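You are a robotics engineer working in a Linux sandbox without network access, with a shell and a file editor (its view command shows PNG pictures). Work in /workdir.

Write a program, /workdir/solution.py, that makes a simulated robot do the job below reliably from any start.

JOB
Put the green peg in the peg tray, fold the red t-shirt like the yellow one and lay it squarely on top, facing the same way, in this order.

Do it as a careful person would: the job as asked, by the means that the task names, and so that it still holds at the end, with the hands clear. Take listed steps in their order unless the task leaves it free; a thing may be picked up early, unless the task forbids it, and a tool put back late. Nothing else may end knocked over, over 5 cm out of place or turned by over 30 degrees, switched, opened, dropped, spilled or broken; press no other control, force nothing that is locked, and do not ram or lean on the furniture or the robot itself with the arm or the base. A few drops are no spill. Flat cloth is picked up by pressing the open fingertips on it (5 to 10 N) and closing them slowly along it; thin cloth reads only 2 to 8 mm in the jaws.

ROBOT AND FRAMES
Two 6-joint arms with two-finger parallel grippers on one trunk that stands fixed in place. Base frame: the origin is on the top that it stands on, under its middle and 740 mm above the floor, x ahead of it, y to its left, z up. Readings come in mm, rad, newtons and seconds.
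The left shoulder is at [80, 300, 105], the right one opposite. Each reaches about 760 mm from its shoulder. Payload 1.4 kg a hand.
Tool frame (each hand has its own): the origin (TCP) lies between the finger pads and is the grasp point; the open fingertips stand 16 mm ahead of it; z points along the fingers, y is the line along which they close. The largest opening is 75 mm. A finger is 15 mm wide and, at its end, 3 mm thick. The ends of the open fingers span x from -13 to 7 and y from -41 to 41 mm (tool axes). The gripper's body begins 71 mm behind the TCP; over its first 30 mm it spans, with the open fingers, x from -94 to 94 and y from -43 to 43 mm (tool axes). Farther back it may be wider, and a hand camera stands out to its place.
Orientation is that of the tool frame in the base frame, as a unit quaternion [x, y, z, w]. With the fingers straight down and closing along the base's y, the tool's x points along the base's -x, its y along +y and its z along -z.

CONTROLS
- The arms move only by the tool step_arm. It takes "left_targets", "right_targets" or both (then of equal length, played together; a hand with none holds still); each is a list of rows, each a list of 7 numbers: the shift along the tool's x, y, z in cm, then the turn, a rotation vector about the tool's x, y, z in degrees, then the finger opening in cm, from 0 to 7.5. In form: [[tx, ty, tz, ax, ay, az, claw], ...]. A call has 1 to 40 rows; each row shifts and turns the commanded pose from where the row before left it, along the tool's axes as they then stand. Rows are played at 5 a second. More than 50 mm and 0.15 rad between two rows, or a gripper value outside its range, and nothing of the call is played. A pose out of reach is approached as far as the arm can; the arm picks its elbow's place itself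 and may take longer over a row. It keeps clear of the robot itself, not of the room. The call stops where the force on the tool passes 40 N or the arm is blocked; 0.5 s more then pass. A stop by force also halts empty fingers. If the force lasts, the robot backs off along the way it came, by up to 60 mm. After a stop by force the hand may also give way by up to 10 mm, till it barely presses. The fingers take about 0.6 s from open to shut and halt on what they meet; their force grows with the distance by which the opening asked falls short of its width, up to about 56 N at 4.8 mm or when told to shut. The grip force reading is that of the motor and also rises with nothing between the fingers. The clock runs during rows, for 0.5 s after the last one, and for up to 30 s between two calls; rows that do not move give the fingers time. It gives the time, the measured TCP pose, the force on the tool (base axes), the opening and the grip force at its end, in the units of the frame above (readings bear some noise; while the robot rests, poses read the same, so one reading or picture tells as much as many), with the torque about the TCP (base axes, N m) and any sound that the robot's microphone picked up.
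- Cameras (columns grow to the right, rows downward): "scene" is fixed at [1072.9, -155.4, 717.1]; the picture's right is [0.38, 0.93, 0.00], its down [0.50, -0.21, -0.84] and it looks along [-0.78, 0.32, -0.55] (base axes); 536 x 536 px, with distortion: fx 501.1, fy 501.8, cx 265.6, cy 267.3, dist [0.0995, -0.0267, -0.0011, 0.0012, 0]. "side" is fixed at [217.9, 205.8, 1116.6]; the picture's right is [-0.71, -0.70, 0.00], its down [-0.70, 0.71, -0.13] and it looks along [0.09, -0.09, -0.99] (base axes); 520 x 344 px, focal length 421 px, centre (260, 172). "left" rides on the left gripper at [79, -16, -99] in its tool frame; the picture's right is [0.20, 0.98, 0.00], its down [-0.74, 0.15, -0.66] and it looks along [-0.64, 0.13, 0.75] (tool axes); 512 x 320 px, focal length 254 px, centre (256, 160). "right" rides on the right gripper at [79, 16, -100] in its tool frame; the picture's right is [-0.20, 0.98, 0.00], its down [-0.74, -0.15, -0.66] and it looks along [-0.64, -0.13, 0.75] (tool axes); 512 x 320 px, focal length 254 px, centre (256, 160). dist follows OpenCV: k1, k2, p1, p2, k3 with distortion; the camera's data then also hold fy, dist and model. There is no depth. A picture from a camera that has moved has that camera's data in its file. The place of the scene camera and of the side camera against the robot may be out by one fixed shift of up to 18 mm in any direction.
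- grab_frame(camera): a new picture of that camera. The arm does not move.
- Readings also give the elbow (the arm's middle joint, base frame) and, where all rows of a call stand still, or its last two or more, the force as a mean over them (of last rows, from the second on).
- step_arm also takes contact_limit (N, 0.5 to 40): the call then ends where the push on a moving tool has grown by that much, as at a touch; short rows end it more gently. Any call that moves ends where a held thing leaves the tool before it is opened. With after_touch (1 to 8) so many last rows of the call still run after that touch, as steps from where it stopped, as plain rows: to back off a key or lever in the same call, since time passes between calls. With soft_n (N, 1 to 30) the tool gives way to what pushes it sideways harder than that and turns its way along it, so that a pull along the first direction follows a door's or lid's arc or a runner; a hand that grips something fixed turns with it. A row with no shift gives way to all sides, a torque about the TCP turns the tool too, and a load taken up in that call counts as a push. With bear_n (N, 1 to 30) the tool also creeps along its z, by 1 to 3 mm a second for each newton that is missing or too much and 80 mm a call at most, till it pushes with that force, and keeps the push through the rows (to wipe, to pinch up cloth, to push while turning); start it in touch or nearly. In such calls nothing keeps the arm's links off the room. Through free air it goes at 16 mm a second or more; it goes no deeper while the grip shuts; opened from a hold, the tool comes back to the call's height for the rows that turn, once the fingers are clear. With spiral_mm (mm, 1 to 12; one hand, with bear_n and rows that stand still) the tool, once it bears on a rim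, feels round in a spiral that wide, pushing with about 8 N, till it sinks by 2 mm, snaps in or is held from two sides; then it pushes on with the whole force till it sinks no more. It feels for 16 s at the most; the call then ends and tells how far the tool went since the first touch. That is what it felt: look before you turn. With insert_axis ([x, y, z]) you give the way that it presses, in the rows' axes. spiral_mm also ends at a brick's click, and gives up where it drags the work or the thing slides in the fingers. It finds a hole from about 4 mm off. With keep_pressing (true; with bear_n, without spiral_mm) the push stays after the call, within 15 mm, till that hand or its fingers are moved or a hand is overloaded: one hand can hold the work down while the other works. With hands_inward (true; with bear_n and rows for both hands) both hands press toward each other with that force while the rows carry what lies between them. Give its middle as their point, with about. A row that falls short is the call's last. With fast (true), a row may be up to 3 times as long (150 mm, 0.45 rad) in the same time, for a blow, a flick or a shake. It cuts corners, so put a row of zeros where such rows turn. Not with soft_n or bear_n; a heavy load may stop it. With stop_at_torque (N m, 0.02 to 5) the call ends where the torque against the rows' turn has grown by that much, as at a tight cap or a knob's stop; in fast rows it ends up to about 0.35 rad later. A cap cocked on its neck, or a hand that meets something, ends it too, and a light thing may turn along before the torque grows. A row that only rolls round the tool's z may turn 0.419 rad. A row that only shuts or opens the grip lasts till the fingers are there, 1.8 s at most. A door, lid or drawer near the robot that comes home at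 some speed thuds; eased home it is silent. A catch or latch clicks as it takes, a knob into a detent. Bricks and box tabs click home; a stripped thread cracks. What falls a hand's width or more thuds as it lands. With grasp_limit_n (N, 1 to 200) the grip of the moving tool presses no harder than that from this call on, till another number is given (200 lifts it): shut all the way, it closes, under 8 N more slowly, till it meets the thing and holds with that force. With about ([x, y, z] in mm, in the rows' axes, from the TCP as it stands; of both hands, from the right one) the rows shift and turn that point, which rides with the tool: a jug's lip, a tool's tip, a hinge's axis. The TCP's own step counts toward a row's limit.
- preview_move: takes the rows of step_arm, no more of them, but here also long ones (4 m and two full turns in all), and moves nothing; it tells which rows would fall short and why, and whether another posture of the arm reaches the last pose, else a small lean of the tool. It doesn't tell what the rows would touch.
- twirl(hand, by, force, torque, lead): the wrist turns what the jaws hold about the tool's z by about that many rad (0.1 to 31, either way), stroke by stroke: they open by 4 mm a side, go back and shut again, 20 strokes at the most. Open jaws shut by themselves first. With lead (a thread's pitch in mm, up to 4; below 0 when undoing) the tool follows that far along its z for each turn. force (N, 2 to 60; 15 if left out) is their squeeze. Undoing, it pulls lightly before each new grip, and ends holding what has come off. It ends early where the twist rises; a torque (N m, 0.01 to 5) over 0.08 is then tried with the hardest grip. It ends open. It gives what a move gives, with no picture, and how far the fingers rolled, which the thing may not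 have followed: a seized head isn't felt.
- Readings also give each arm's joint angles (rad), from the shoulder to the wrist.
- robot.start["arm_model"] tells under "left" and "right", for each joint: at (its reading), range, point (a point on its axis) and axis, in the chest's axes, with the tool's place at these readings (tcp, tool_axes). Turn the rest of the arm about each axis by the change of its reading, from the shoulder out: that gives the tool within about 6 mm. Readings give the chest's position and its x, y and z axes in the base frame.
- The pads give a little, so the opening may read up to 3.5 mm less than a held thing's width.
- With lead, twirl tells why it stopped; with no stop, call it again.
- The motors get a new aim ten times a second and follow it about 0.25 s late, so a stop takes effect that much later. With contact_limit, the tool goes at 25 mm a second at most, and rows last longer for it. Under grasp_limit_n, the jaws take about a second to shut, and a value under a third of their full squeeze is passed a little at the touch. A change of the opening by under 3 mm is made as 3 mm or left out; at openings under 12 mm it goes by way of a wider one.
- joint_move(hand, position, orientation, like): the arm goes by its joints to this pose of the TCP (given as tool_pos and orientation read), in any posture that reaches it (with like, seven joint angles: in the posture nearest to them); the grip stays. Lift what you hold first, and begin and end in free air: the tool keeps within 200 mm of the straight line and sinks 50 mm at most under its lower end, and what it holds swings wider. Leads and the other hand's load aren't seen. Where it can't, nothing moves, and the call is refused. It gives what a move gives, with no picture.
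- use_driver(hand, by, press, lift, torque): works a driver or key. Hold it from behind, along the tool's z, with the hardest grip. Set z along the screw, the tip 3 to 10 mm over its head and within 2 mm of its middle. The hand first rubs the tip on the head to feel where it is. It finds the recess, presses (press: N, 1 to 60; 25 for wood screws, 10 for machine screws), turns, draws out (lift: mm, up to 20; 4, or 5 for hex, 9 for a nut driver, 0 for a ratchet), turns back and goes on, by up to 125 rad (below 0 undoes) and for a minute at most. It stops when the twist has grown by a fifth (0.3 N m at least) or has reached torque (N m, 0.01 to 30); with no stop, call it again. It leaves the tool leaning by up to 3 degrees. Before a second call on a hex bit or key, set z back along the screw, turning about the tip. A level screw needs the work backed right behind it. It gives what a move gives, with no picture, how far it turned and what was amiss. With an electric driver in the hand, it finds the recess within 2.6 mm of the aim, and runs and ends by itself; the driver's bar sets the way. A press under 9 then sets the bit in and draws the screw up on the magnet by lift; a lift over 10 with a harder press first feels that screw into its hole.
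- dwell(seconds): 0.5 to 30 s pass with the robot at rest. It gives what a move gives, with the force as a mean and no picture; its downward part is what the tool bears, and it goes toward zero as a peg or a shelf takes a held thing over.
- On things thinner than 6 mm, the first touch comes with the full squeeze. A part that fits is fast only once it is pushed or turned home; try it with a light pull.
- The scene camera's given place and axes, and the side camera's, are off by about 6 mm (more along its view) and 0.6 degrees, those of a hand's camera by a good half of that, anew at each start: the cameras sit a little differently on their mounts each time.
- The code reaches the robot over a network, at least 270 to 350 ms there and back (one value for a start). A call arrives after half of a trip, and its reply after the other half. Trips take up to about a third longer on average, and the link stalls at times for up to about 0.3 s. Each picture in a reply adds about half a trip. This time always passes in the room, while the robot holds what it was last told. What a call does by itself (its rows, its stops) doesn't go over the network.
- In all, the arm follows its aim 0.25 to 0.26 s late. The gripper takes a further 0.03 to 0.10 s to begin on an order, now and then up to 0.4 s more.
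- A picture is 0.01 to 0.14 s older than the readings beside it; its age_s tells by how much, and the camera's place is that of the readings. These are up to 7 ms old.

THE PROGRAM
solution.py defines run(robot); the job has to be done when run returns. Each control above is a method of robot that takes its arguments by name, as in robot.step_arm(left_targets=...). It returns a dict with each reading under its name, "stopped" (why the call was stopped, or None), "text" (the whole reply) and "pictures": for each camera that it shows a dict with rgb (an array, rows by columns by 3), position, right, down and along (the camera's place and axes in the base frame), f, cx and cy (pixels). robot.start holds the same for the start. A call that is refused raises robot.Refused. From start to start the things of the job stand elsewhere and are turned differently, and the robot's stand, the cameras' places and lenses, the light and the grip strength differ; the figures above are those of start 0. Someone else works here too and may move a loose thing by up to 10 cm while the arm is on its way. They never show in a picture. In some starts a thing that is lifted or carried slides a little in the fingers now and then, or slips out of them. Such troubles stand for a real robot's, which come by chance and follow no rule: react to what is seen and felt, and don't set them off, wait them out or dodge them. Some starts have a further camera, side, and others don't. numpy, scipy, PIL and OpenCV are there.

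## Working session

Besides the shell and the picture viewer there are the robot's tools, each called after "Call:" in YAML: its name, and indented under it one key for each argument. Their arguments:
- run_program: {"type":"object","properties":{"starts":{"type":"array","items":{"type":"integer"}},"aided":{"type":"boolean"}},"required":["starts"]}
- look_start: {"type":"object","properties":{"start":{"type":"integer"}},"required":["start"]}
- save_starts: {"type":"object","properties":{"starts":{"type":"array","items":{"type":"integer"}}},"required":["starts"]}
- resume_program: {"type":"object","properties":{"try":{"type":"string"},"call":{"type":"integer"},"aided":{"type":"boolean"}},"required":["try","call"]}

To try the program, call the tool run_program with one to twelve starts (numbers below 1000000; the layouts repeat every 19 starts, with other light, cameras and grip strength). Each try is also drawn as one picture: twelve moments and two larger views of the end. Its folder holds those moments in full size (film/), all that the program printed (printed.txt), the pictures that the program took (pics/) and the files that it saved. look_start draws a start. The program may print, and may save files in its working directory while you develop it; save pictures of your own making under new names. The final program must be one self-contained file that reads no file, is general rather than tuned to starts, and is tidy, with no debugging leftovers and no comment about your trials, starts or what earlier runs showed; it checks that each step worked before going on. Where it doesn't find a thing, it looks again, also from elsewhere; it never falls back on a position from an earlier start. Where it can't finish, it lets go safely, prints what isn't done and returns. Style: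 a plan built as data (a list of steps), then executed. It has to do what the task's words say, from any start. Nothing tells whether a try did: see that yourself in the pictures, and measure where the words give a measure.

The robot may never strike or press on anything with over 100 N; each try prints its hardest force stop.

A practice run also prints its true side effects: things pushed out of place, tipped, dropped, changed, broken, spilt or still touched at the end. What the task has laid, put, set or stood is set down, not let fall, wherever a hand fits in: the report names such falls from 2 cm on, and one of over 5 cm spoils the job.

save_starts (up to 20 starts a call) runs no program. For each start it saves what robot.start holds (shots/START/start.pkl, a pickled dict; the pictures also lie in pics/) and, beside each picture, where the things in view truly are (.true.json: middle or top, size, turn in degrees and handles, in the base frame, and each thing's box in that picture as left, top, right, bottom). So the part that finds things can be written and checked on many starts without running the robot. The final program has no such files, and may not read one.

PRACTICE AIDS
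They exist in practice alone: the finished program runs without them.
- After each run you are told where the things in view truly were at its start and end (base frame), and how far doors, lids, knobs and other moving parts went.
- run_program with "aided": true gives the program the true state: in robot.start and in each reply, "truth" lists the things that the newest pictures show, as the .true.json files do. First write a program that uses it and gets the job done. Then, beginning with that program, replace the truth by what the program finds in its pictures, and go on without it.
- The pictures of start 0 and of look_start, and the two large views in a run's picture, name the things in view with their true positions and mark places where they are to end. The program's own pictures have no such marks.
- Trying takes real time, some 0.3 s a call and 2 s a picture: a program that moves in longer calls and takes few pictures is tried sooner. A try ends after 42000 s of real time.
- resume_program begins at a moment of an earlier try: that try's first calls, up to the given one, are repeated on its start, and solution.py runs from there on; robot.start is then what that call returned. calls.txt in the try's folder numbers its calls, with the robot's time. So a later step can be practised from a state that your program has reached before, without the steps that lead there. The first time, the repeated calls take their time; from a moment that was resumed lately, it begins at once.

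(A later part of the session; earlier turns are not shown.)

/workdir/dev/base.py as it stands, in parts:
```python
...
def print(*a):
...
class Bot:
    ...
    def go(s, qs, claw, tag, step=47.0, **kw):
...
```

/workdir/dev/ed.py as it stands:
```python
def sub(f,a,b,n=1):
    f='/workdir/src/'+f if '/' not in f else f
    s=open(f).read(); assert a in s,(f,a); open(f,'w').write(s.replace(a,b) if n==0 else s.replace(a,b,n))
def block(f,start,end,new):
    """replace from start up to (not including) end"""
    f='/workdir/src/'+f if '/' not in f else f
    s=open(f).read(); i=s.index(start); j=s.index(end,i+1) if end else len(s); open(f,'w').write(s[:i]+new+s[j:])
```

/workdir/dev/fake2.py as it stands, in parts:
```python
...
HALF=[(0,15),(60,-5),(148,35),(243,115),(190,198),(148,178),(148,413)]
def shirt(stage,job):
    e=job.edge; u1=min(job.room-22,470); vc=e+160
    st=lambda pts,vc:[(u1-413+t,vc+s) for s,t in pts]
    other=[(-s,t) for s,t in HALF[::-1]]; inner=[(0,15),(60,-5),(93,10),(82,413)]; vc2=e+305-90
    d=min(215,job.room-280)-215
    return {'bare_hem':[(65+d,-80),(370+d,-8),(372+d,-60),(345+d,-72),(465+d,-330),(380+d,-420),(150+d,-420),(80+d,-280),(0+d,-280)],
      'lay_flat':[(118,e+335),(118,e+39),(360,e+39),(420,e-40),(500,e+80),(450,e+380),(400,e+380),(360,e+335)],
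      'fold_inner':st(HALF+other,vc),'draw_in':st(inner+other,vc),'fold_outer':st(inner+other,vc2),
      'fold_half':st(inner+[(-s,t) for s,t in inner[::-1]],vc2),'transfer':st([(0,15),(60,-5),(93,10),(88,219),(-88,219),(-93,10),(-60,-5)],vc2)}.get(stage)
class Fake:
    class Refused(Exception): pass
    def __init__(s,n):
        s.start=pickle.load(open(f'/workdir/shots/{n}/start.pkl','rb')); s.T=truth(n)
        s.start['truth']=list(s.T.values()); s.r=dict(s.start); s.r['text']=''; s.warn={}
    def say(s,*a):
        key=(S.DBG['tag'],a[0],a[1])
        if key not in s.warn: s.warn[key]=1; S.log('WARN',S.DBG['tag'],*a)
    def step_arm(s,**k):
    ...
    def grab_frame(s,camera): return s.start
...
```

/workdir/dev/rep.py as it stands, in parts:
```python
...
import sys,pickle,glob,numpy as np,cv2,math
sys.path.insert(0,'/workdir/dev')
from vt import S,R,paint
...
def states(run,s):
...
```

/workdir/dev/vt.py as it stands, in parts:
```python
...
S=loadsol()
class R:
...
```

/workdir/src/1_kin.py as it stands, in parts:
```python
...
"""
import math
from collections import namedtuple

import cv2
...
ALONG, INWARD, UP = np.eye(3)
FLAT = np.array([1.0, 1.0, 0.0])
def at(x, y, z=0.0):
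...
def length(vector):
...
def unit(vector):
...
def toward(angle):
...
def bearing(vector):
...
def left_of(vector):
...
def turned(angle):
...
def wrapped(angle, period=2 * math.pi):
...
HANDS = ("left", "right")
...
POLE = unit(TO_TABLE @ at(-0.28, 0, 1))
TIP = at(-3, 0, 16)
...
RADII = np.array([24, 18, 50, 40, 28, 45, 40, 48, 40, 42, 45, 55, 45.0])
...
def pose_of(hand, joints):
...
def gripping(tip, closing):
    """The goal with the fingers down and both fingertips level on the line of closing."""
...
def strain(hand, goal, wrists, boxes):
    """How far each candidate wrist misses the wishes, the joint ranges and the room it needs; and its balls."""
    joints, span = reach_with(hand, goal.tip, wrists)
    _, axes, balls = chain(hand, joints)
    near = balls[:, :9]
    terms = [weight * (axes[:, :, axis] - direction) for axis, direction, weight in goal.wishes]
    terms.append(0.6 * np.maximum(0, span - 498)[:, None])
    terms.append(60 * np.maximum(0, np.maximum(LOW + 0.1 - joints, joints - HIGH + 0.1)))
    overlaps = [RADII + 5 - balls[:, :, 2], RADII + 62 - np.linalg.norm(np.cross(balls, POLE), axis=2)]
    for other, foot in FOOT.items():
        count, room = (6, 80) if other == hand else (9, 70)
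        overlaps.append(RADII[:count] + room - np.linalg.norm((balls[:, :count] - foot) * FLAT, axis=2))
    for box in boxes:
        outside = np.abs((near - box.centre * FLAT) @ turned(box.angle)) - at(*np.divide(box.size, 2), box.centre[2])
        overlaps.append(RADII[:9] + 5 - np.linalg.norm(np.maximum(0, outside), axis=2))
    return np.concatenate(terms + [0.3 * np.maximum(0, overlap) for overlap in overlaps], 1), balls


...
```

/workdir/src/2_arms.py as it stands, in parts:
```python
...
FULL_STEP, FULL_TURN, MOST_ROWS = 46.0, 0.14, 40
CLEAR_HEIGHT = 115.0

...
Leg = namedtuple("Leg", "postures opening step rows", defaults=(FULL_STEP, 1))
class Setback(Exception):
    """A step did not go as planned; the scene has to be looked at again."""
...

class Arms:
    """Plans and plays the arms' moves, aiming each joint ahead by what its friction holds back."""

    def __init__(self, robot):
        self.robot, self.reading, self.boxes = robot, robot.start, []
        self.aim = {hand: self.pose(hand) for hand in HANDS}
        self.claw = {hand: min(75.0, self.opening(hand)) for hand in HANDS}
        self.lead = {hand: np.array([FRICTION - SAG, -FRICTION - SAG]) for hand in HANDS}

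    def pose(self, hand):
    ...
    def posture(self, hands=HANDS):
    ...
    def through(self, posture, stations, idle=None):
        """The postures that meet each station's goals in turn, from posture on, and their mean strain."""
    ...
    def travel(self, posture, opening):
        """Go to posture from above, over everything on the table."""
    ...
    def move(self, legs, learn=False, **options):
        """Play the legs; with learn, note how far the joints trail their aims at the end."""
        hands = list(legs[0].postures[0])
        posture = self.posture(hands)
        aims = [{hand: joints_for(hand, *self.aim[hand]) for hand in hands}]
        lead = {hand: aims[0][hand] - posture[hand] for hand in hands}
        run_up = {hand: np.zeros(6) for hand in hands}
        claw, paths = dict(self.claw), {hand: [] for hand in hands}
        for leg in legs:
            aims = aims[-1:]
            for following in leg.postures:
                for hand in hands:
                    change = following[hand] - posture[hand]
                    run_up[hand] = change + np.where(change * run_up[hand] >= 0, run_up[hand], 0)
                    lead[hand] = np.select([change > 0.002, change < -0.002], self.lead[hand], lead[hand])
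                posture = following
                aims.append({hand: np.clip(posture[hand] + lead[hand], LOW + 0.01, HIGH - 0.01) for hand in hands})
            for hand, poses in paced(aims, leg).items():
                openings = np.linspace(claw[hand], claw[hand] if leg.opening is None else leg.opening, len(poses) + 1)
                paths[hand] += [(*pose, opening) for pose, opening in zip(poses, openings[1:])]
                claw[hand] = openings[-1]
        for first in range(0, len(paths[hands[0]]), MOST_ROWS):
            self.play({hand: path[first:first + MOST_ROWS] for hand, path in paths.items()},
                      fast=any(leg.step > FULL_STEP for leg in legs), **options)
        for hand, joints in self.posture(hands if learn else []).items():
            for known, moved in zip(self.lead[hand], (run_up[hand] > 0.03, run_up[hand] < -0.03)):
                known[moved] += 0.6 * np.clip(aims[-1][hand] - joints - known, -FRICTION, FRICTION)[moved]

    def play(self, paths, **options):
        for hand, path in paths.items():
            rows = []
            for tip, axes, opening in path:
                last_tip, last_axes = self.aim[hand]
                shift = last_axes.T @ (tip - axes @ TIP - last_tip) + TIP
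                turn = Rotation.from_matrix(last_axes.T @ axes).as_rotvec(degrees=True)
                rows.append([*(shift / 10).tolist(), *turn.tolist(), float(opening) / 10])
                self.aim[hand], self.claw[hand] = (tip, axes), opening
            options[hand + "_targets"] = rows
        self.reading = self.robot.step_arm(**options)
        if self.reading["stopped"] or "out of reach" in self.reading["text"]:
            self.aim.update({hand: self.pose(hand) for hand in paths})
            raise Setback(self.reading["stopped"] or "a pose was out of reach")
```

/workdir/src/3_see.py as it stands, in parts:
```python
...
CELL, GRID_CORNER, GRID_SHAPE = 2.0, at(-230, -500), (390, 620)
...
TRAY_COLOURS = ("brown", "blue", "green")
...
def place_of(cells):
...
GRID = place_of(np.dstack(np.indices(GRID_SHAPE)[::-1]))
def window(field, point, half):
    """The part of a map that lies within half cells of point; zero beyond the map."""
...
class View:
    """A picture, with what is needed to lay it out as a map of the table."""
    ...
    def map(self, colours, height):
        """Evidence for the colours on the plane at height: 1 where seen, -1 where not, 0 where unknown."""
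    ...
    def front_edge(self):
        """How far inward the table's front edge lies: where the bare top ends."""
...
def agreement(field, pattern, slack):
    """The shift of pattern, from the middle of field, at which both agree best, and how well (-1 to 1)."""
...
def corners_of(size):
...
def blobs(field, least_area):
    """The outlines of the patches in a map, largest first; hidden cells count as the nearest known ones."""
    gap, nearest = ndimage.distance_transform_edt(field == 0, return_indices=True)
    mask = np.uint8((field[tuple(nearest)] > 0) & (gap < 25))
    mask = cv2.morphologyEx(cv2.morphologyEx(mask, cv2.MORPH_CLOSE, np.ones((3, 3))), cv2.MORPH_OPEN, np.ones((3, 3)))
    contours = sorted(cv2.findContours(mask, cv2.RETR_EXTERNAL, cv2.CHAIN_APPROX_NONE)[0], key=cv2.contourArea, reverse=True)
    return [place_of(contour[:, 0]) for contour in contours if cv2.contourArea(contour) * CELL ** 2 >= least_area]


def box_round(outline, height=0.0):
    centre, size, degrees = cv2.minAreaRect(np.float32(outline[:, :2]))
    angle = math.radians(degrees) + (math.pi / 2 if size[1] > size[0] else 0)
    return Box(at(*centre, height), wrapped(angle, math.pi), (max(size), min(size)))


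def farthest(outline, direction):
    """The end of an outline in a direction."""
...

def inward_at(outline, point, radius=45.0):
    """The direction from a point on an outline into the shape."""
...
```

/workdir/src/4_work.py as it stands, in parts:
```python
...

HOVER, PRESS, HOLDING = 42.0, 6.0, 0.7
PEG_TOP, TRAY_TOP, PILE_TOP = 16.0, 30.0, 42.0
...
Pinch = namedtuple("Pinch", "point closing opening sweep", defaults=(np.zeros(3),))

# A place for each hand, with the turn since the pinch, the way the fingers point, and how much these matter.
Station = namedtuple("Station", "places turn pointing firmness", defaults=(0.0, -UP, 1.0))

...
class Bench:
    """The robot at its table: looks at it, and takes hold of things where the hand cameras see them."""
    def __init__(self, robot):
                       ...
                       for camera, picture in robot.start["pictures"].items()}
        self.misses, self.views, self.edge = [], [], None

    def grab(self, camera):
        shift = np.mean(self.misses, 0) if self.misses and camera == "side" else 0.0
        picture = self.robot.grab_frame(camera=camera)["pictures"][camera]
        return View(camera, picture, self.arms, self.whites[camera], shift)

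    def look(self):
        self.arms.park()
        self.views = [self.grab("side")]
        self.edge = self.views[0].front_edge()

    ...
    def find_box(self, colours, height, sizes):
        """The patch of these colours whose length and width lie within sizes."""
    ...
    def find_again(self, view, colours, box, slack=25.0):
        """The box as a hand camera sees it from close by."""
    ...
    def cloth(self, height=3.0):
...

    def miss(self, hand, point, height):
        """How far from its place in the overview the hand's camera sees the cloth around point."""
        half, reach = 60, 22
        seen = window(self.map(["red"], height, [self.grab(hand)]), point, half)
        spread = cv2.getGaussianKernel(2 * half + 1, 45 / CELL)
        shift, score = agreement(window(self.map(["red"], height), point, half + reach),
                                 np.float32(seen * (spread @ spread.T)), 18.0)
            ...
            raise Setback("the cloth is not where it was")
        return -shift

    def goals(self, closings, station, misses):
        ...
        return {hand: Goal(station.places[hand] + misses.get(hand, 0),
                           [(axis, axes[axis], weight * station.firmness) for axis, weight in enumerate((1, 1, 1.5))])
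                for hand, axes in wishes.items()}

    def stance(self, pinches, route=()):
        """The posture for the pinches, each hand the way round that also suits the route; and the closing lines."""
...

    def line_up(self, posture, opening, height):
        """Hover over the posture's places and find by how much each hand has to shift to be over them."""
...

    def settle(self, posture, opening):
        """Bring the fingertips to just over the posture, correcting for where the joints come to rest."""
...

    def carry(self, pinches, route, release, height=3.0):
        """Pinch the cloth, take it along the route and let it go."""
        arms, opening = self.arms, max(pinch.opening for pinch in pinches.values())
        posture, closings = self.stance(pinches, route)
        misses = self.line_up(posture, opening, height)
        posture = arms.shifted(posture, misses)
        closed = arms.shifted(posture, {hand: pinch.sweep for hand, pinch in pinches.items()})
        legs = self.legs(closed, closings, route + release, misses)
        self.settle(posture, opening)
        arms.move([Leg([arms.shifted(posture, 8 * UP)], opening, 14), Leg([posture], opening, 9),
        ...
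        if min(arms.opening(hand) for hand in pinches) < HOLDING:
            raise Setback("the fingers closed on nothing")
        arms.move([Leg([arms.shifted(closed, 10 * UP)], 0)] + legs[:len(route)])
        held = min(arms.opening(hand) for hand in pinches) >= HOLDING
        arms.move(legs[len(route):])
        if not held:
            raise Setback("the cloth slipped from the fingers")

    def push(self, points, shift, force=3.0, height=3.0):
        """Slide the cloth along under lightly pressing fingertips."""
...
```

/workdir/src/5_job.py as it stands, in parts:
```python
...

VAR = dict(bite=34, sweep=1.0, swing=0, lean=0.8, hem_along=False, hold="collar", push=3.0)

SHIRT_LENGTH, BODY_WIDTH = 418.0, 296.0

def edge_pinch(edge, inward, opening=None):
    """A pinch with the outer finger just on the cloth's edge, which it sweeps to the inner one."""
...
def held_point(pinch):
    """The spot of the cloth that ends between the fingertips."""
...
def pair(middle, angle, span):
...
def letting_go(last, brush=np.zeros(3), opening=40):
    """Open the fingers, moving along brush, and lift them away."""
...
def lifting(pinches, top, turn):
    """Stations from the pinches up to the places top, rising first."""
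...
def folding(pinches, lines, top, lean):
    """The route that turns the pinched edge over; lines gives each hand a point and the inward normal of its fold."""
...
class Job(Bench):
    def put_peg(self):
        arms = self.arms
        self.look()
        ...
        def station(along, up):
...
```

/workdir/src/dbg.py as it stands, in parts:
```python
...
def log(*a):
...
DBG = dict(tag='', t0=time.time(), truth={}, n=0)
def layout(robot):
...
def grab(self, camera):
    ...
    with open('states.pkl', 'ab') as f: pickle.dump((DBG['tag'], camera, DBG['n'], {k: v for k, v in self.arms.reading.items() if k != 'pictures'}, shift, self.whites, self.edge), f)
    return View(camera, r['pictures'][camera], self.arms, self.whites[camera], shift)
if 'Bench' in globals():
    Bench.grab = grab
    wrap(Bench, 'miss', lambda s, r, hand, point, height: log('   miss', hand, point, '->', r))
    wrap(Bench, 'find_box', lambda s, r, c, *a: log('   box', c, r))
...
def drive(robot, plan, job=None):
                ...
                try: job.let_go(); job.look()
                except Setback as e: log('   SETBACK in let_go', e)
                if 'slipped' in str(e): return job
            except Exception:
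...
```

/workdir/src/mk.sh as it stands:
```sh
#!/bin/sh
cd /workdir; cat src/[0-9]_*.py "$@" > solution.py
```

```bash
cd /workdir && python3 - <<'E'
import sys; sys.path.insert(0,'/workdir/dev')
from ed import *
sub('1_kin.py','import math\n','import math\nimport re\n')
sub('1_kin.py','''    overlaps = [RADII + 5 - balls[:, :, 2], RADII + 62 - np.linalg.norm(np.cross(balls, POLE), axis=2)]''',
'''    girth = np.interp(balls[:, :, 2], (130, 190), (78, 62))
    overlaps = [RADII + 5 - balls[:, :, 2], RADII + girth - np.linalg.norm(np.cross(balls, POLE), axis=2)]''')
block('2_arms.py','        for first in range(0, len(paths[hands[0]]), MOST_ROWS):','        for hand, joints in self.posture(hands if learn','''        self.play(paths, fast=any(leg.step > FULL_STEP for leg in legs), **options)
''')
block('2_arms.py','    def play(self',None,'''    def rows(self, hand, path):
        rows = []
        for tip, axes, opening in path:
            last_tip, last_axes = self.aim[hand]
            shift = last_axes.T @ (tip - axes @ TIP - last_tip) + TIP
            turn = Rotation.from_matrix(last_axes.T @ axes).as_rotvec(degrees=True)
            rows.append([*(shift / 10).tolist(), *turn.tolist(), float(opening) / 10])
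            self.aim[hand], self.claw[hand] = (tip, axes), opening
        return rows

    def play(self, paths, **options):
        """Play each hand's poses; a thing that only shifts in the fingers does not end them."""
        while any(paths.values()):
            rows = {hand + "_targets": self.rows(hand, path[:MOST_ROWS]) for hand, path in paths.items()}
            self.reading = self.robot.step_arm(**rows, **options)
            stopped, done = self.reading["stopped"], MOST_ROWS
            if stopped or "out of reach" in self.reading["text"]:
                self.aim.update({hand: self.pose(hand) for hand in paths})
                shifted = re.search(r"row (\\d+).*left the tool", stopped or "")
                if not shifted or min(map(self.opening, paths)) < HOLDING:
                    raise Setback(stopped or "a pose was out of reach")
                done = int(shifted[1]) - 1
            paths = {hand: path[done:] for hand, path in paths.items()}
            if stopped:
                paths = {hand: rejoining(self.aim[hand], path[0]) + path for hand, path in paths.items()}
''')
sub('2_arms.py','class Arms:','''def rejoining(pose, step):
    """Two steps that lead from a pose to one of a path."""
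    turn = Rotation.from_matrix(pose[1].T @ step[1]).as_rotvec()
    return [(pose[0] + part * (step[0] - pose[0]), pose[1] @ Rotation.from_rotvec(part * turn).as_matrix(), step[2])
            for part in (1 / 3, 2 / 3)]


class Arms:''')
sub('2_arms.py','CLEAR_HEIGHT = 115.0','CLEAR_HEIGHT, HOLDING = 115.0, 0.7')
sub('4_work.py','HOVER, PRESS, HOLDING = 42.0, 6.0, 0.7','HOVER, PRESS = 42.0, 6.0')
block('3_see.py','    return [place_of(contour[:, 0])','def box_round','''    return [evenly(place_of(contour[:, 0])) for contour in contours if cv2.contourArea(contour) * CELL ** 2 >= least_area]


def evenly(outline):
    """The closed outline, smoothed, with one point to a millimetre; it runs clockwise."""
    outline = ndimage.uniform_filter1d(outline, 3, axis=0, mode="wrap")
    arcs = np.concatenate([[0], np.cumsum(np.linalg.norm(outline - np.roll(outline, -1, 0), axis=1))])
    return np.column_stack([np.interp(np.arange(arcs[-1]), arcs[:-1], column, period=arcs[-1]) for column in outline.T])


def stretch(outline, point, start, end):
    """The part of an outline from start to end millimetres on from point, which count clockwise."""
    nearest = np.linalg.norm(outline - point, axis=1).argmin()
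    return outline[(nearest + np.arange(start, end, np.sign(end - start))) % len(outline)]


def line_through(points):
    """A point on the line that most of the points lie on, and its direction from the first to the last."""
    dx, dy, x, y = cv2.fitLine(np.float32(points[:, :2]), cv2.DIST_L1, 0, 0.01, 0.01).ravel()
    return at(x, y), at(dx, dy) * np.sign(at(dx, dy) @ (points[-1] - points[0]) or 1)


def crossing(outline, point, direction):
    """Where the line from point in a direction last leaves an outline."""
    aside = np.abs((outline - point) @ left_of(direction))
    return point + direction * ((outline[aside < aside.min() + 3] - point) @ direction).max()


''')
block('3_see.py','def inward_at',None,'''def inward_at(outline, point, radius=45):
    """The direction from a point on an outline into the shape."""
    near = stretch(outline, point, -radius, radius)
    return unit(6 * left_of(unit(near[0] - near[-1])) + near.mean(0) - point)
''')
sub('4_work.py','''        self.misses, self.views, self.edge = [], [], None''','''        self.offset, self.views, self.edge = np.zeros(3), [], None''')
block('4_work.py','        shift = np.mean(self.misses','    def look','''        picture = self.robot.grab_frame(camera=camera)["pictures"][camera]
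        view = View(camera, picture, self.arms, self.whites[camera], self.offset * (camera == "side"))
        self.whites[camera] = view.white
        return view

''')
sub('4_work.py','''    def miss(self, hand, point, height):
        """How far from its place in the overview the hand's camera sees the cloth around point."""
        half, reach = 60, 22
        seen = window(self.map(["red"], height, [self.grab(hand)]), point, half)
        spread = cv2.getGaussianKernel(2 * half + 1, 45 / CELL)
        shift, score = agreement(window(self.map(["red"], height), point, half + reach),''','''    def miss(self, hand, point, height, colour="red"):
        """How far from its place in the overview the hand's camera sees the cloth around point."""
        half, reach = 70, 22
        seen = window(self.map([colour], height, [self.grab(hand)]), point, half)
        spread = cv2.getGaussianKernel(2 * half + 1, 50 / CELL)
        shift, score = agreement(window(self.map([colour], height), point, half + reach),''')
sub('dbg.py','''    shift = np.mean(self.misses, 0) if self.misses and camera == "side" else 0.0
''','''    shift = self.offset * (camera == "side")
''')
sub('dbg.py',"    return View(camera, r['pictures'][camera], self.arms, self.whites[camera], shift)","    view = View(camera, r['pictures'][camera], self.arms, self.whites[camera], shift); self.whites[camera] = view.white\n    return view")
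sub('dbg.py',"lambda s, r, hand, point, height: log","lambda s, r, hand, point, *a: log")
sub('dbg.py',"except Setback as e: log('   SETBACK in let_go', e)","except Setback as e2: log('   SETBACK in let_go', e2); return job")
sub('dbg.py',"if 'slipped' in str(e): return job","if 'slipped' in str(e) or 'left the tool' in str(e): return job")
E
src/mk.sh && python3 - <<'E'
import sys; sys.path.insert(0,'/workdir/dev')
from rep import *
# replay the hand-camera misses of run 010
np.set_printoptions(precision=0,suppress=True,linewidth=220)
for s in (0,2,3,4,6,9,10,12,13,15):
    b=S.Bench.__new__(S.Bench); out=[]
    for x in states('010',s):
        if x['cam']=='side': x['shift']=np.zeros(3); b.views=[view(x)]; b.edge=b.views[0].front_edge()
        elif x['cam']!='scene' and x['tag']!='put_peg':
            v=view(x); b.grab=lambda c:v; tip=S.Arms(R(x['reading'])).pose(x['cam'])[0]
            try: m=b.miss(x['cam'],tip*S.FLAT,14 if x['tag']=='open_heap' else 3); out.append(f"{x['tag'][:6]}{x['cam'][0].upper()}({m[0]:.0f},{m[1]:.0f})")
            except S.Setback: out.append(x['tag'][:6]+x['cam'][0].upper()+' FAIL')
    print(s,' '.join(dict.fromkeys(out)))
E
```

```text
0 open_hR(-8,-4) open_hL(-8,-10) bare_hR(4,-16) bare_hL(-4,-14) bare_hR(4,-14) bare_hL(-6,-14) lay_flL(-8,-14) lay_flL(-10,-14)
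2 open_hR(-22,-14) open_hL(-18,-6) open_hR(-20,-4) open_hL(-22,-8) bare_hR(-18,-6) bare_hL(-20,-10) lay_flL(-22,-8) lay_flR(-16,-20)
3 open_hR(12,-26) open_hL(14,-16) open_hL(16,-12) bare_hR(20,-20) bare_hL(14,-18) lay_flL(18,-24) lay_flR(12,-14) fold_iR(22,-18) fold_iL(10,-16) draw_iR(14,-22) draw_iL(10,-16) fold_oR(16,-20) fold_oL(10,-18) fold_hL(8,-18) fold_hR FAIL fold_hL(6,-18) fold_hR(-12,2)
4 open_hR(-10,2)
6 open_hR(-0,-22) open_hL(10,-6) open_hR(-0,-26) bare_hR(-2,-2) bare_hL(14,-8) lay_flL(12,-10) lay_flR(-4,-12) lay_flR(-2,-16) fold_iR(6,-14)
9 open_hR(-6,6) open_hR(-6,8) open_hL(-8,-10) bare_hR(14,4) bare_hL(-6,-16) bare_hR(18,4) bare_hL(-4,-14) lay_flL(-32,-16) lay_flR(6,8) lay_flL(-34,-20) lay_flR(6,10) fold_iR(4,10) fold_iL(-10,-14) draw_iR(4,8) draw_iL(-2,-4)
10 open_hR(-0,24) open_hL(2,16) bare_hR(6,14) bare_hL(-0,14) lay_flL(4,12) lay_flR(4,14) fold_iR(8,30) fold_iL(2,16) fold_iR(6,26) fold_iR(6,28) fold_iL(4,16)
12 open_hR(-4,8) open_hL(6,4) bare_hR(-0,2) bare_hL(8,6) lay_flL(6,-0) lay_flL(4,-2)
13 open_hR(12,-4) open_hL(14,-6) bare_hR(40,4) bare_hL(12,-12) bare_hL(10,-12) bare_hR(44,10) bare_hL(14,-12) bare_hR(44,8) lay_flL(6,-12) lay_flR(14,-0) fold_iR(2,10) fold_iL(12,-10) fold_iR(24,12) fold_iL(12,-12) draw_iR(-0,4) draw_iL(14,-2) fold_oR(18,-2) fold_oL(10,-12) fold_oR(20,-4) fold_oL(10,-14) fold_oR(20,-2) fold_oL(8,-14) fold_oR(22,-2)
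15 open_hR(-2,-2) open_hL(-8,-2) bare_hR(14,10) bare_hL(-8,-2) bare_hR(16,10) lay_flL(-10,-4) lay_flR(-4,-0) fold_iR(6,6)
```

```bash
cd /workdir && python3 - <<'E'
import sys; sys.path.insert(0,'/workdir/dev')
from ed import *
sub('4_work.py','''        self.offset, self.views, self.edge = np.zeros(3), [], None''','''        self.offset, self.views, self.edge = np.zeros(3), [], None
        self.misses = {hand: np.zeros(3) for hand in HANDS}''')
sub('4_work.py','''        seen = window(self.map([colour], height, [self.grab(hand)]), point, half)''','''        known = CELL * np.round(self.misses[hand] / CELL)
        seen = window(self.map([colour], height, [self.grab(hand)]), point + known, half)''')
sub('4_work.py','        return -shift\n','        self.misses[hand] = known - shift\n        return known - shift\n')
block('4_work.py','    def line_up','    def settle','''    def line_up(self, posture, opening, height, colour="red"):
        """Hover over the posture's places and find by how much each hand has to shift to be over them."""
        arms, points = self.arms, {hand: pose_of(hand, joints)[0] for hand, joints in posture.items()}
        for attempt in range(2):
            known = dict(self.misses)
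            hovering = arms.shifted(posture, {hand: known[hand] + HOVER * UP for hand in posture})
            arms.move([Leg([hovering], opening, 12)]) if attempt else arms.travel(hovering, opening)
            misses = {hand: self.miss(hand, point, height, colour) for hand, point in points.items()}
            if all(length(miss - known[hand]) < 16 for hand, miss in misses.items()):
                break
        return misses

''')
sub('4_work.py','''    def carry(self, pinches, route, release, height=3.0):
        """Pinch the cloth, take it along the route and let it go."""''','''    def carry(self, pinches, route, release, height=3.0):
        """Pinch the cloth, take it along the route and let it go."""
        self.lay(*self.take(pinches, route, height), route, release)

    def take(self, pinches, route, height):''')
sub('4_work.py','''        legs = self.legs(closed, closings, route + release, misses)
''','')
sub('4_work.py','''            raise Setback("the fingers closed on nothing")
        arms.move([Leg([arms.shifted(closed, 10 * UP)], 0)] + legs[:len(route)])
        held = min(arms.opening(hand) for hand in pinches) >= HOLDING
''','''            raise Setback("the fingers closed on nothing")
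        return closed, closings, misses

    def lay(self, closed, closings, misses, route, release):
        arms, legs = self.arms, self.legs(closed, closings, route + release, misses)
        arms.move([Leg([arms.shifted(closed, 10 * UP)], 0)] + legs[:len(route)])
        held = min(map(arms.opening, closed)) >= HOLDING
''')
sub('5_job.py','VAR = dict(bite=34, sweep=1.0, swing=0, lean=0.8, hem_along=False, hold="collar", push=3.0)','VAR = dict(bite=34, sweep=1.0, lean=0.8, hem_along=False, hold="collar", push=3.0, half="two", tent=34, inset=16, scoop=0, rise=0.27)')
block('5_job.py','    def put_peg',None,'''    def find_furniture(self):
        self.tray = self.find_box(TRAY_COLOURS, TRAY_TOP, ((125, 185), (65, 115)))
        self.pile = self.find_box(["yellow"], PILE_TOP, ((150, 270), (120, 230)))
        self.arms.boxes = [self.tray, self.pile]
        self.room = (self.pile.centre + corners_of(self.pile.size) @ turned(self.pile.angle)[:, :2].T)[:, 0].min()

    def put_peg(self):
        arms = self.arms
        self.look()
        self.find_furniture()
        peg = self.find_box(["green"], PEG_TOP - 4, ((75, 135), (8, 34)))
        posture, closings = self.stance({"left": Pinch(peg.centre * FLAT + 4 * UP, left_of(toward(peg.angle)), 0)})
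        arms.travel(arms.shifted(posture, 62 * UP + 14 * left_of(closings["left"])), 70)
        seen = self.find_again(self.grab("left"), ["green"], peg._replace(size=(PEG_LENGTH, 18)))
        closing = left_of(toward(seen.angle))
        closing *= np.sign(closing @ closings["left"])
        posture = arms.through(posture, [{"left": gripping(seen.centre * FLAT + 4 * UP, closing)}])[0][0]
        self.settle(posture, 48)
        arms.move([Leg([arms.shifted(posture, 6 * UP)], 48, 14), Leg([posture], 48, 8), Leg([posture], 0)], grasp_limit_n=25)
        if not 11 < arms.opening("left") < 22:
            raise Setback("the peg is not between the fingers")
        miss = (seen.centre - peg.centre) * FLAT
        self.offset += miss

        tray = self.tray._replace(centre=self.tray.centre + miss)
        posture, closings = self.stance({"left": Pinch(tray.centre * FLAT + 10 * UP, left_of(toward(tray.angle)), 0)})
        arms.travel(arms.shifted(posture, 95 * UP + 25 * left_of(closings["left"]) - 60 * closings["left"]), 0)
        view = self.grab("left")
        tray = self.find_again(view, TRAY_COLOURS[:2], tray)
        closing = left_of(toward(tray.angle))
        closing *= np.sign(closing @ closings["left"])
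        other = GRID[(view.map(["blue"], 18) > 0) & (np.linalg.norm(GRID - tray.centre * FLAT, axis=2) < 70)]
        aside = -13 * np.sign((other.mean(0) - tray.centre) @ closing) if len(other) > 30 else 0
        tip, axes = arms.pose("left")
        ahead = (GRID[view.map(["green"], tip[2] + 10) > 0] - tip) @ left_of(closing)
        slid = np.clip(np.percentile(ahead, 99.5) - PEG_LENGTH / 2, -30, 30) if len(ahead) > 20 else 0
        place = tray.centre * FLAT + aside * closing - slid * left_of(closing) + 10 * UP
        posture = arms.through(posture, [{"left": gripping(place, closing)}])[0][0]
        arms.move([Leg([arms.shifted(posture, 60 * UP)], 0, 25)])
        self.settle(arms.shifted(posture, 8 * UP), 0)
        arms.move([Leg([arms.shifted(posture, 6 * UP)], 0, 14), Leg([posture], 0, 8), Leg([posture], 27),
                   Leg([arms.shifted(posture, 50 * UP)], 27, 20)], grasp_limit_n=200)
        self.look()
        self.find_furniture()

    def open_heap(self):
        outline = self.cloth(14)
        gaps = np.linalg.norm(outline[::2, None] - outline[::2], axis=2)
        ends = sorted(outline[::2][list(np.unravel_index(gaps.argmax(), gaps.shape))], key=lambda end: end @ at(1, 1))
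        ends = [farthest(outline, end - other) for end, other in (ends, ends[::-1])]
        line = unit(ends[1] - ends[0])
        pinches = {"right": Pinch(ends[0] + 15 * line + UP, line, 55), "left": Pinch(ends[1] - 19 * line + UP, left_of(line), 55)}
        span, middle, edge = gaps.max() + 22, np.clip(self.room - 280, 200, 230), self.edge
        last = min(edge + 305, -50)
        way = [(edge - 75, 315, 0), (edge - 75, 185, 0), (edge - 20, 75, 0), (edge + 80, 38, 0), (edge + 180, 36, 0.04),
               (last - 37, 30, 0.14), (last, 10, 0.2)]
        stations = [Station(pair(at(middle, inward, up), angle, span - 2 * index), angle - bearing(line))
                    for index, (inward, up, angle) in enumerate(way)]
        self.carry(pinches, [Leg(lifting(pinches, stations[0].places, -bearing(line)) + stations, 0)],
                   letting_go(stations[-1], opening=50), 14)
        self.look()

    def bare_side(self):
        outline, edge = self.cloth(), self.edge
        sleeve = farthest(outline[outline[:, 0] > outline[:, 0].mean()], at(0.5, 1))
        hem = farthest(outline[outline[:, 1] < edge + 180], at(1, -0.35))
        line = unit(sleeve - hem)
        hem = hem + line * max(0, edge + 10 - hem[1]) / line[1]
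        pinches = {"right": edge_pinch(hem + 14 * left_of(line) + 3 * UP, line),
                   "left": Pinch(sleeve + 20 * inward_at(outline, sleeve) + 2 * UP, left_of(line), 46)}
        span = length(held_point(pinches["right"]) - pinches["left"].point) - 5
        rise, last, start = VAR["rise"] * span, edge + 312, np.clip(self.room - 400, 100, 140)
        way = [(edge - 70, 310, 0, rise), (edge - 70, 180, 0, rise), (edge - 25, 70, 0.45 * rise, 0.8 * rise),
               (edge + 70, 38, 0.85 * rise, 0.45 * rise), (edge + 190, 36, rise, 15), (last - 35, 30, rise, 5), (last, 10, rise, 0)]
        stations = []
        for inward, up, ahead, above in way:
            ahead = min(ahead, 18 - inward)
            along = math.sqrt(span ** 2 - ahead ** 2 - above ** 2)
            stations.append(Station({"right": at(start, inward, up), "left": at(start + along, inward + ahead, up + above)},
                                    math.atan2(ahead, along) - bearing(line)))
        self.carry(pinches, [Leg(lifting(pinches, stations[0].places, -bearing(line)) + stations, 0)], letting_go(stations[-1], opening=46))
        self.look()

    def fold_first_side(self):
        outline, edge = self.cloth(), self.edge
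        corner = farthest(outline, at(-1, -0.8))
        seam, up = line_through(stretch(outline, corner, -40, -190))
        hem = crossing(outline, seam + 62 * left_of(up), -up)
        shoulder = crossing(outline, hem, unit(400 * up - 10 * left_of(up)))
        line = unit(shoulder - hem)
        pinches = {"right": Pinch(hem + 16 * line + 3 * UP, left_of(line), VAR["tent"]),
                   "left": Pinch(shoulder - VAR["inset"] * line + 3 * UP, left_of(line), VAR["tent"])}
        span, angle = length(pinches["left"].point - pinches["right"].point) - 3, 0.12
        last = at(min(self.room - 26, 485) - VAR["inset"], edge + 322) - toward(angle) * span / 2
        way = [(edge - 75, 310, 0), (edge - 75, 190, 0), (edge - 25, 75, 0.04), (edge + 70, 38, 0.08), (edge + 170, 36, angle),
               (last[1] - 30, 30, angle), (last[1], 12, angle)]
        stations = [Station(pair(at(last[0] + 0.06 * (last[1] - inward), inward, up), turn, span), turn - bearing(line),
                            -UP - 0.5 * (up < 50) * INWARD) for inward, up, turn in way]
        self.carry(pinches, [Leg(lifting(pinches, stations[0].places, -bearing(line)) + stations, 0)],
                   letting_go(stations[-1], 28 * INWARD, 30))
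        self.look()

    def fold_second_side(self):
        outline = self.cloth()
        inner, up = line_through(stretch(outline, crossing(outline, outline.mean(0), INWARD), -150, 150))
        inward = left_of(up)
        bottom = crossing(outline, inner - 100 * inward, -up) + 100 * inward
        hem = farthest(outline[(outline - bottom) @ up < 120], -up - inward)
        tip = farthest(outline[((outline - bottom) @ up > 200) & (outline[:, 1] > self.edge + 8)], 0.2 * up - inward)
        into = unit(inward_at(outline, tip) + 1.5 * inward)
        pinches = {"left": edge_pinch(tip + 4 * into + 3 * UP, into),
                   "right": edge_pinch(hem + 12 * inward + 3 * UP, up) if VAR["hem_along"] else edge_pinch(hem + 15 * up + 3 * UP, inward)}
        normal = left_of(unit(413 * up - 16 * inward))
        self.carry(pinches, *folding(pinches, {hand: (bottom - 170 * inward, normal) for hand in HANDS}, 8, VAR["lean"]))
        self.look()

    def fold_half(self):
        outline = self.cloth()
        self.up = up = toward(box_round(outline).angle)
        top, across = (outline @ up).max(), left_of(up)
        corners = {hand: farthest(outline[outline @ up < top - 300], side * across - up) for hand, side in (("left", 1), ("right", -1))}
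        middle = crossing(outline, sum(corners.values()) / 2 + 50 * up, -up)
        pinches = {"two": {hand: edge_pinch(corners[hand] + 15 * up + 5 * UP, -side * across) for hand, side in (("left", 1), ("right", -1))},
                   "two_t": {hand: edge_pinch(corners[hand] - 12 * side * across + 5 * UP, up) for hand, side in (("left", 1), ("right", -1))},
                   "one": {"left": Pinch(middle + 16 * up + 5 * UP, across, 70)},
                   "one_t": {"left": edge_pinch(middle + 5 * UP, up, 44)}}[VAR["half"]]
        self.carry(pinches, *folding(pinches, {hand: (up * (top - 226), up) for hand in HANDS}, 18, VAR["lean"]))
        self.look()

    def transfer(self):
        outline, pile, up = self.cloth(10), self.pile, self.up
        collar = toward(pile.angle) * np.sign(math.sin(pile.angle))
        out, lead = {"collar": (up, collar), "fold": (-up, -collar), "side": (-left_of(up), left_of(collar))}[VAR["hold"]]
        middle = (box_round(outline).centre + outline.mean(0)) / 2
        near, far = crossing(outline, middle, out), crossing(outline, middle, -out)
        pinch = {0: edge_pinch(near + 8 * UP, -out, 48), 1: Pinch(near - 13 * out + 8 * UP, -out, 56, -20 * out)}[VAR["scoop"]]
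        hang = length(far - near) - 28
        foot = pile.centre - lead * length(far - near) / 2
        turn = wrapped(bearing(lead) - bearing(-out))
        start = pinch.point + pinch.sweep
        way = [Station({"left": start * FLAT - part * hang * out + rise * hang * UP}) for part, rise in ((0.1, 0.25), (0.4, 0.6), (0.8, 1.1))]
        over = foot - 10 * lead + (hang + 45) * UP
        way += [Station({"left": (1 - part) * way[-1].places["left"] * FLAT + part * over * FLAT + over[2] * UP}, turn * part, -UP - part * lead)
                for part in (0.3, 0.65)]
        hanging = Station({"left": over}, turn, -UP - 1.2 * lead, 2.0)
        laying = [Station({"left": foot + part * hang * lead + rise * hang * UP}, turn, -UP - 1.2 * lead, 2.0)
                  for part, rise in ((0.0, 1.05), (0.18, 0.9), (0.45, 0.7), (0.75, 0.42), (0.95, 0.2), (1.02, 0.1))]
        route = [Leg(way + [hanging], 0, 36), Leg(laying[:1], 0, rows=3), Leg(laying[1:], 0, 28)]
        closed, closings, misses = self.take({"left": pinch}, route, 10)
        legs = self.legs(closed, closings, route + letting_go(laying[-1], 40 * lead, 26), misses)
        self.arms.move([Leg([self.arms.shifted(closed, 10 * UP)], 0)] + legs[:1])
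        self.grab("scene")
        self.arms.move(legs[1:3])
        self.grab("scene")
        self.arms.move(legs[3:])
        self.look()


PLAN = [Job.put_peg, Job.open_heap, Job.bare_side, Job.fold_first_side, Job.fold_second_side, Job.fold_half, Job.transfer]
''')
sub('5_job.py','SHIRT_LENGTH, BODY_WIDTH = 418.0, 296.0','PEG_LENGTH = 100.0')
block('/workdir/dev/fake2.py','def shirt(','class Fake','''def shirt(stage,job):
    if stage=='put_peg': return None
    e=job.edge
    def st(pts,o,deg):
        up=S.toward(math.radians(deg)); return [S.at(*o)-t*up+s*S.left_of(up) for s,t in pts]
    other=[(-s,t) for s,t in HALF[::-1]]; inner=[(0,15),(60,-5),(93,10),(84,413)]; o2=(min(job.room-26,485)+20,e+322-88)
    d=np.clip(job.room-280,200,230)-215; b=np.clip(job.room-400,100,140); deg=-15 if e>-350 else -8
    hb=S.at(b-15,e+335)+413*S.toward(math.radians(deg))-148*S.left_of(S.toward(math.radians(deg)))
    return {'bare_side':[(65+d,-100),(370+d,-28),(372+d,-80),(345+d,-92),(470+d,-280),(300+d,-420),(150+d,-420),(80+d,-280),(0+d,-280)],
      'fold_first_side':st([(225,140),(190,198),(148,178),(148,413)]+other[:-1],hb[:2],deg),'fold_second_side':st(inner+other,o2,6),
      'fold_half':st(inner+[(-s,t) for s,t in inner[::-1]],o2,6),'transfer':st([(0,15),(60,-5),(93,10),(88,219),(-88,219),(-93,10),(-60,-5)],o2,6)}.get(stage)
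''')
E
cat > dev/r11.py <<'E'
ORDER = [0, 1, 2, 4, 5, 9, 10, 12, 13, 14, 16, 18]
def run(robot):
    L = layout(robot); k = ORDER.index(L) if L in ORDER else L % 12
    VAR.update(hold=('collar', 'fold', 'side')[k % 3], half=('two', 'two_t', 'one', 'one_t')[k % 4], scoop=k // 6, hem_along=k // 2 % 2, tent=(34, 44)[k // 3 % 2], inset=(16, 30)[k % 2], bite=(34, 28)[k // 4 % 2])
    DBG['scene'] = ('fold_first_side', 'fold_second_side', 'fold_half', 'transfer')
    log('VARIANT', L, VAR); drive(robot, PLAN)
E
src/mk.sh src/dbg.py dev/r11.py && python3 dev/fake2.py 0 1 2 4 5 9 10 12 13 14 16 18
```

```text
start 0 cpu 3.1 clock 176.9
   STANCE bare_side right [ 461.5 -265.4    3. ] tilt 41 off 2 slant -0.1
WARN bare_side OWN left [345.8  -2.6 119.7]
   STANCE fold_second_side left [ 428.7 -346.9    3. ] tilt 40 off 22 slant -0.7
   attitudes [(6, -3, 54), (8, -5, 52), (11, -6, 53), (14, -8, 54), (17, -9, 55), (18, -9, 55)]
start 1 cpu 2.9 clock 182.3
   STANCE put_peg left [   8. -282.    4.] tilt 6 off 14 slant 0.9
   STANCE bare_side right [ 439.6 -265.     3. ] tilt 36 off 2 slant -0.1
WARN bare_side OWN left [315.7 -13.4  14.6]
   STANCE fold_second_side left [ 406.7 -346.9    3. ] tilt 28 off 29 slant -1.7
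   STANCE fold_half right [ 104.7 -258.5    5. ] tilt 31 off 0 slant 0.0
   attitudes [(2, 47, 49), (-1, 45, 48), (-2, 42, 44), (-2, 41, 42), (2, 40, 40), (3, 37, 37)]
start 2 cpu 2.7 clock 175.9
   STANCE bare_side right [ 461.5 -265.4    3. ] tilt 41 off 2 slant -0.1
   STANCE fold_second_side left [ 428.7 -346.9    3. ] tilt 40 off 22 slant -0.7
   attitudes [(-92, 1, 60), (-93, -4, 55), (-95, -7, 54), (-98, -8, 54), (-100, -9, 55), (-101, -9, 55)]
start 4 cpu 2.8 clock 171.5
   STANCE bare_side right [ 461.6 -265.3    3. ] tilt 41 off 2 slant -0.1
WARN bare_side OWN left [351.8   1.6  39.4]
   attitudes [(11, -5, 56), (13, -7, 54), (16, -9, 55), (19, -10, 56), (22, -11, 57), (23, -12, 58)]
start 5 cpu 2.9 clock 178.9
   STANCE bare_side right [ 444.7 -268.     3. ] tilt 37 off 2 slant -0.1
WARN bare_side OWN left [313.1  -1.   39.3]
WARN fold_half CLOSE  5
   attitudes [(29, 26, 27), (9, 37, 38), (4, 35, 38), (2, 35, 37), (3, 34, 35), (4, 33, 34)]
start 9 cpu 2.8 clock 169.9
   STANCE bare_side right [ 462.6 -268.2    3. ] tilt 41 off 2 slant -0.1
   STANCE fold_second_side left [ 429.5 -349.8    3. ] tilt 36 off 31 slant 1.9
   attitudes [(-94, 6, 62), (-94, 0, 56), (-96, -4, 52), (-98, -5, 53), (-100, -6, 53), (-101, -7, 53)]
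start 10 cpu 2.7 clock 177.9
   STANCE put_peg left [  -8. -286.    4.] tilt 17 off 11 slant 1.6
   STANCE bare_side right [ 430.6 -268.3    3. ] tilt 34 off 1 slant -0.1
WARN bare_side OWN left [315.  -10.7  12.3]
   STANCE fold_second_side left [ 391.5 -349.8    3. ] tilt 26 off 25 slant 2.9
   attitudes [(5, 0, 51), (7, 0, 51), (10, 0, 51), (14, 0, 51), (17, 0, 51), (18, 0, 51)]
start 12 cpu 2.7 clock 168.2
   STANCE bare_side right [ 462.6 -268.2    3. ] tilt 41 off 2 slant -0.1
   STANCE fold_second_side left [ 429.5 -349.8    3. ] tilt 37 off 29 slant 0.6
   attitudes [(57, 22, 34), (54, 23, 34), (9, 47, 48), (12, 46, 46), (16, 41, 42), (16, 37, 39)]
start 13 cpu 2.8 clock 176.7
   STANCE bare_side right [ 461.6 -265.3    3. ] tilt 41 off 2 slant -0.1
WARN bare_side OWN left [330.1   1.4  38.7]
WARN fold_half CLOSE  15
   attitudes [(87, 0, 52), (88, 0, 50), (88, 0, 50), (88, 0, 50), (88, 0, 50), (88, 0, 50)]
start 14 cpu 2.8 clock 170.1
   STANCE bare_side right [ 461.5 -265.4    3. ] tilt 41 off 2 slant -0.1
   STANCE fold_second_side left [ 428.7 -346.9    3. ] tilt 40 off 22 slant -0.7
   STANCE transfer left [ 477.8 -150.3    8. ] tilt 24 off 25 slant 0.0
   attitudes [(-162, -3, 69), (-165, -2, 63), (-170, -1, 57), (-176, 0, 52), (-177, 0, 50), (-177, 0, 50)]
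start 16 cpu 2.6 clock 176.9
   STANCE bare_side right [ 453.6 -265.     3. ] tilt 39 off 2 slant -0.1
WARN bare_side OWN left [312.3 -13.1  13.1]
   STANCE fold_second_side left [ 420.7 -346.9    3. ] tilt 35 off 24 slant -1.1
   attitudes [(18, 30, 31), (3, 43, 45), (-1, 42, 45), (1, 42, 43), (5, 40, 40), (6, 37, 37)]
start 18 cpu 2.6 clock 167.7
   STANCE bare_side right [ 433.6 -265.1    3. ] tilt 35 off 1 slant -0.1
WARN bare_side OWN left [309.4 -13.7  13.4]
   STANCE fold_second_side left [ 400. -347.    3.] tilt 30 off 27 slant -1.6
   attitudes [(87, -1, 55), (90, 0, 52), (92, 0, 50), (92, 0, 50), (92, 0, 50), (92, 0, 50)]
```

```bash
cd /workdir && python3 - <<'E'
import sys; sys.path.insert(0,'/workdir/dev')
from ed import *
sub('4_work.py','''# A place for each hand, with the turn since the pinch, the way the fingers point, and how much these matter.
Station = namedtuple("Station", "places turn pointing firmness", defaults=(0.0, -UP, 1.0))''','''# A place for each hand, with the turn since the pinch, the way the fingers point, and how much each tool axis matters.
Station = namedtuple("Station", "places turn pointing weights", defaults=(0.0, -UP, (1, 1, 1.5)))''')
sub('4_work.py','[(axis, axes[axis], weight * station.firmness) for axis, weight in enumerate((1, 1, 1.5))])','list(zip(range(3), axes, station.weights)))')
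sub('5_job.py','-UP - 1.2 * lead, 2.0)','-UP - 1.2 * lead, (8, 1, 1))',0)
sub('5_job.py','ahead = min(ahead, 18 - inward)','ahead = min(ahead, 0.5 * start - 72 - inward)')
E
src/mk.sh src/dbg.py dev/r11.py && python3 dev/fake2.py 0 1 2 4 5 9 10 12 13 14 16 18 | grep -v -E "bare_side right|second_side left"
```

```text
start 0 cpu 2.6 clock 177.3
WARN bare_side OWN left [345.8  -2.6 119.7]
   attitudes [(2, 0, 64), (2, 0, 67), (2, 0, 71), (2, 0, 76), (2, 0, 78), (2, 0, 79)]
start 1 cpu 2.7 clock 181.5
   STANCE put_peg left [   8. -282.    4.] tilt 6 off 14 slant 0.9
WARN bare_side OWN left [315.2 -13.8 119.7]
   STANCE fold_half right [ 104.7 -258.5    5. ] tilt 31 off 0 slant 0.0
   attitudes [(24, 7, 21), (21, 5, 18), (17, 5, 16), (13, 5, 16), (11, 3, 18), (10, 1, 19)]
start 2 cpu 2.5 clock 179.1
   attitudes [(93, 0, 83), (93, 0, 75), (93, 0, 66), (94, 0, 55), (95, 0, 51), (95, 0, 50)]
start 4 cpu 2.5 clock 172.5
WARN bare_side OWN left [357.    6.7 119.5]
   attitudes [(2, 0, 72), (2, 0, 74), (2, 0, 77), (2, 0, 81), (2, 0, 83), (2, -1, 84)]
start 5 cpu 2.7 clock 178.3
WARN fold_half CLOSE  5
   attitudes [(30, -2, 22), (27, -1, 18), (22, -1, 15), (19, -1, 12), (16, 2, 12), (15, 2, 12)]
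start 9 cpu 2.5 clock 170.1
   attitudes [(-90, 0, 66), (-91, 0, 62), (-91, 0, 66), (-91, 0, 69), (-91, 0, 72), (-91, 0, 73)]
start 10 cpu 2.6 clock 178.1
   STANCE put_peg left [  -8. -286.    4.] tilt 17 off 11 slant 1.6
   attitudes [(5, 0, 52), (6, 0, 52), (5, 0, 63), (5, 0, 69), (5, 0, 73), (5, 0, 75)]
start 12 cpu 2.5 clock 168.6
   attitudes [(-1, 0, 84), (-1, 0, 82), (-1, -1, 79), (-1, -1, 74), (-1, -1, 71), (0, -1, 70)]
start 13 cpu 2.7 clock 176.9
WARN bare_side OWN left [339.8  -3.  119.6]
WARN fold_half CLOSE  15
   attitudes [(88, 0, 53), (88, 0, 50), (88, 0, 50), (88, 0, 50), (88, 0, 50), (88, 0, 50)]
start 14 cpu 2.8 clock 170.5
   STANCE transfer left [ 477.8 -150.3    8. ] tilt 24 off 25 slant 0.0
   attitudes [(-176, 0, 83), (-176, 0, 75), (-176, 0, 64), (-177, 0, 53), (-177, 0, 50), (-177, 0, 50)]
start 16 cpu 2.6 clock 176.3
WARN bare_side OWN left [312.2 -15.1  12.3]
   attitudes [(25, 8, 21), (22, 5, 18), (18, 5, 16), (14, 3, 18), (12, 2, 20), (11, 1, 21)]
start 18 cpu 2.5 clock 168.3
WARN bare_side OWN left [315.7 -13.3 119.7]
   attitudes [(92, 0, 60), (92, 0, 54), (92, 0, 50), (92, 0, 50), (92, 0, 50), (92, 0, 50)]
```

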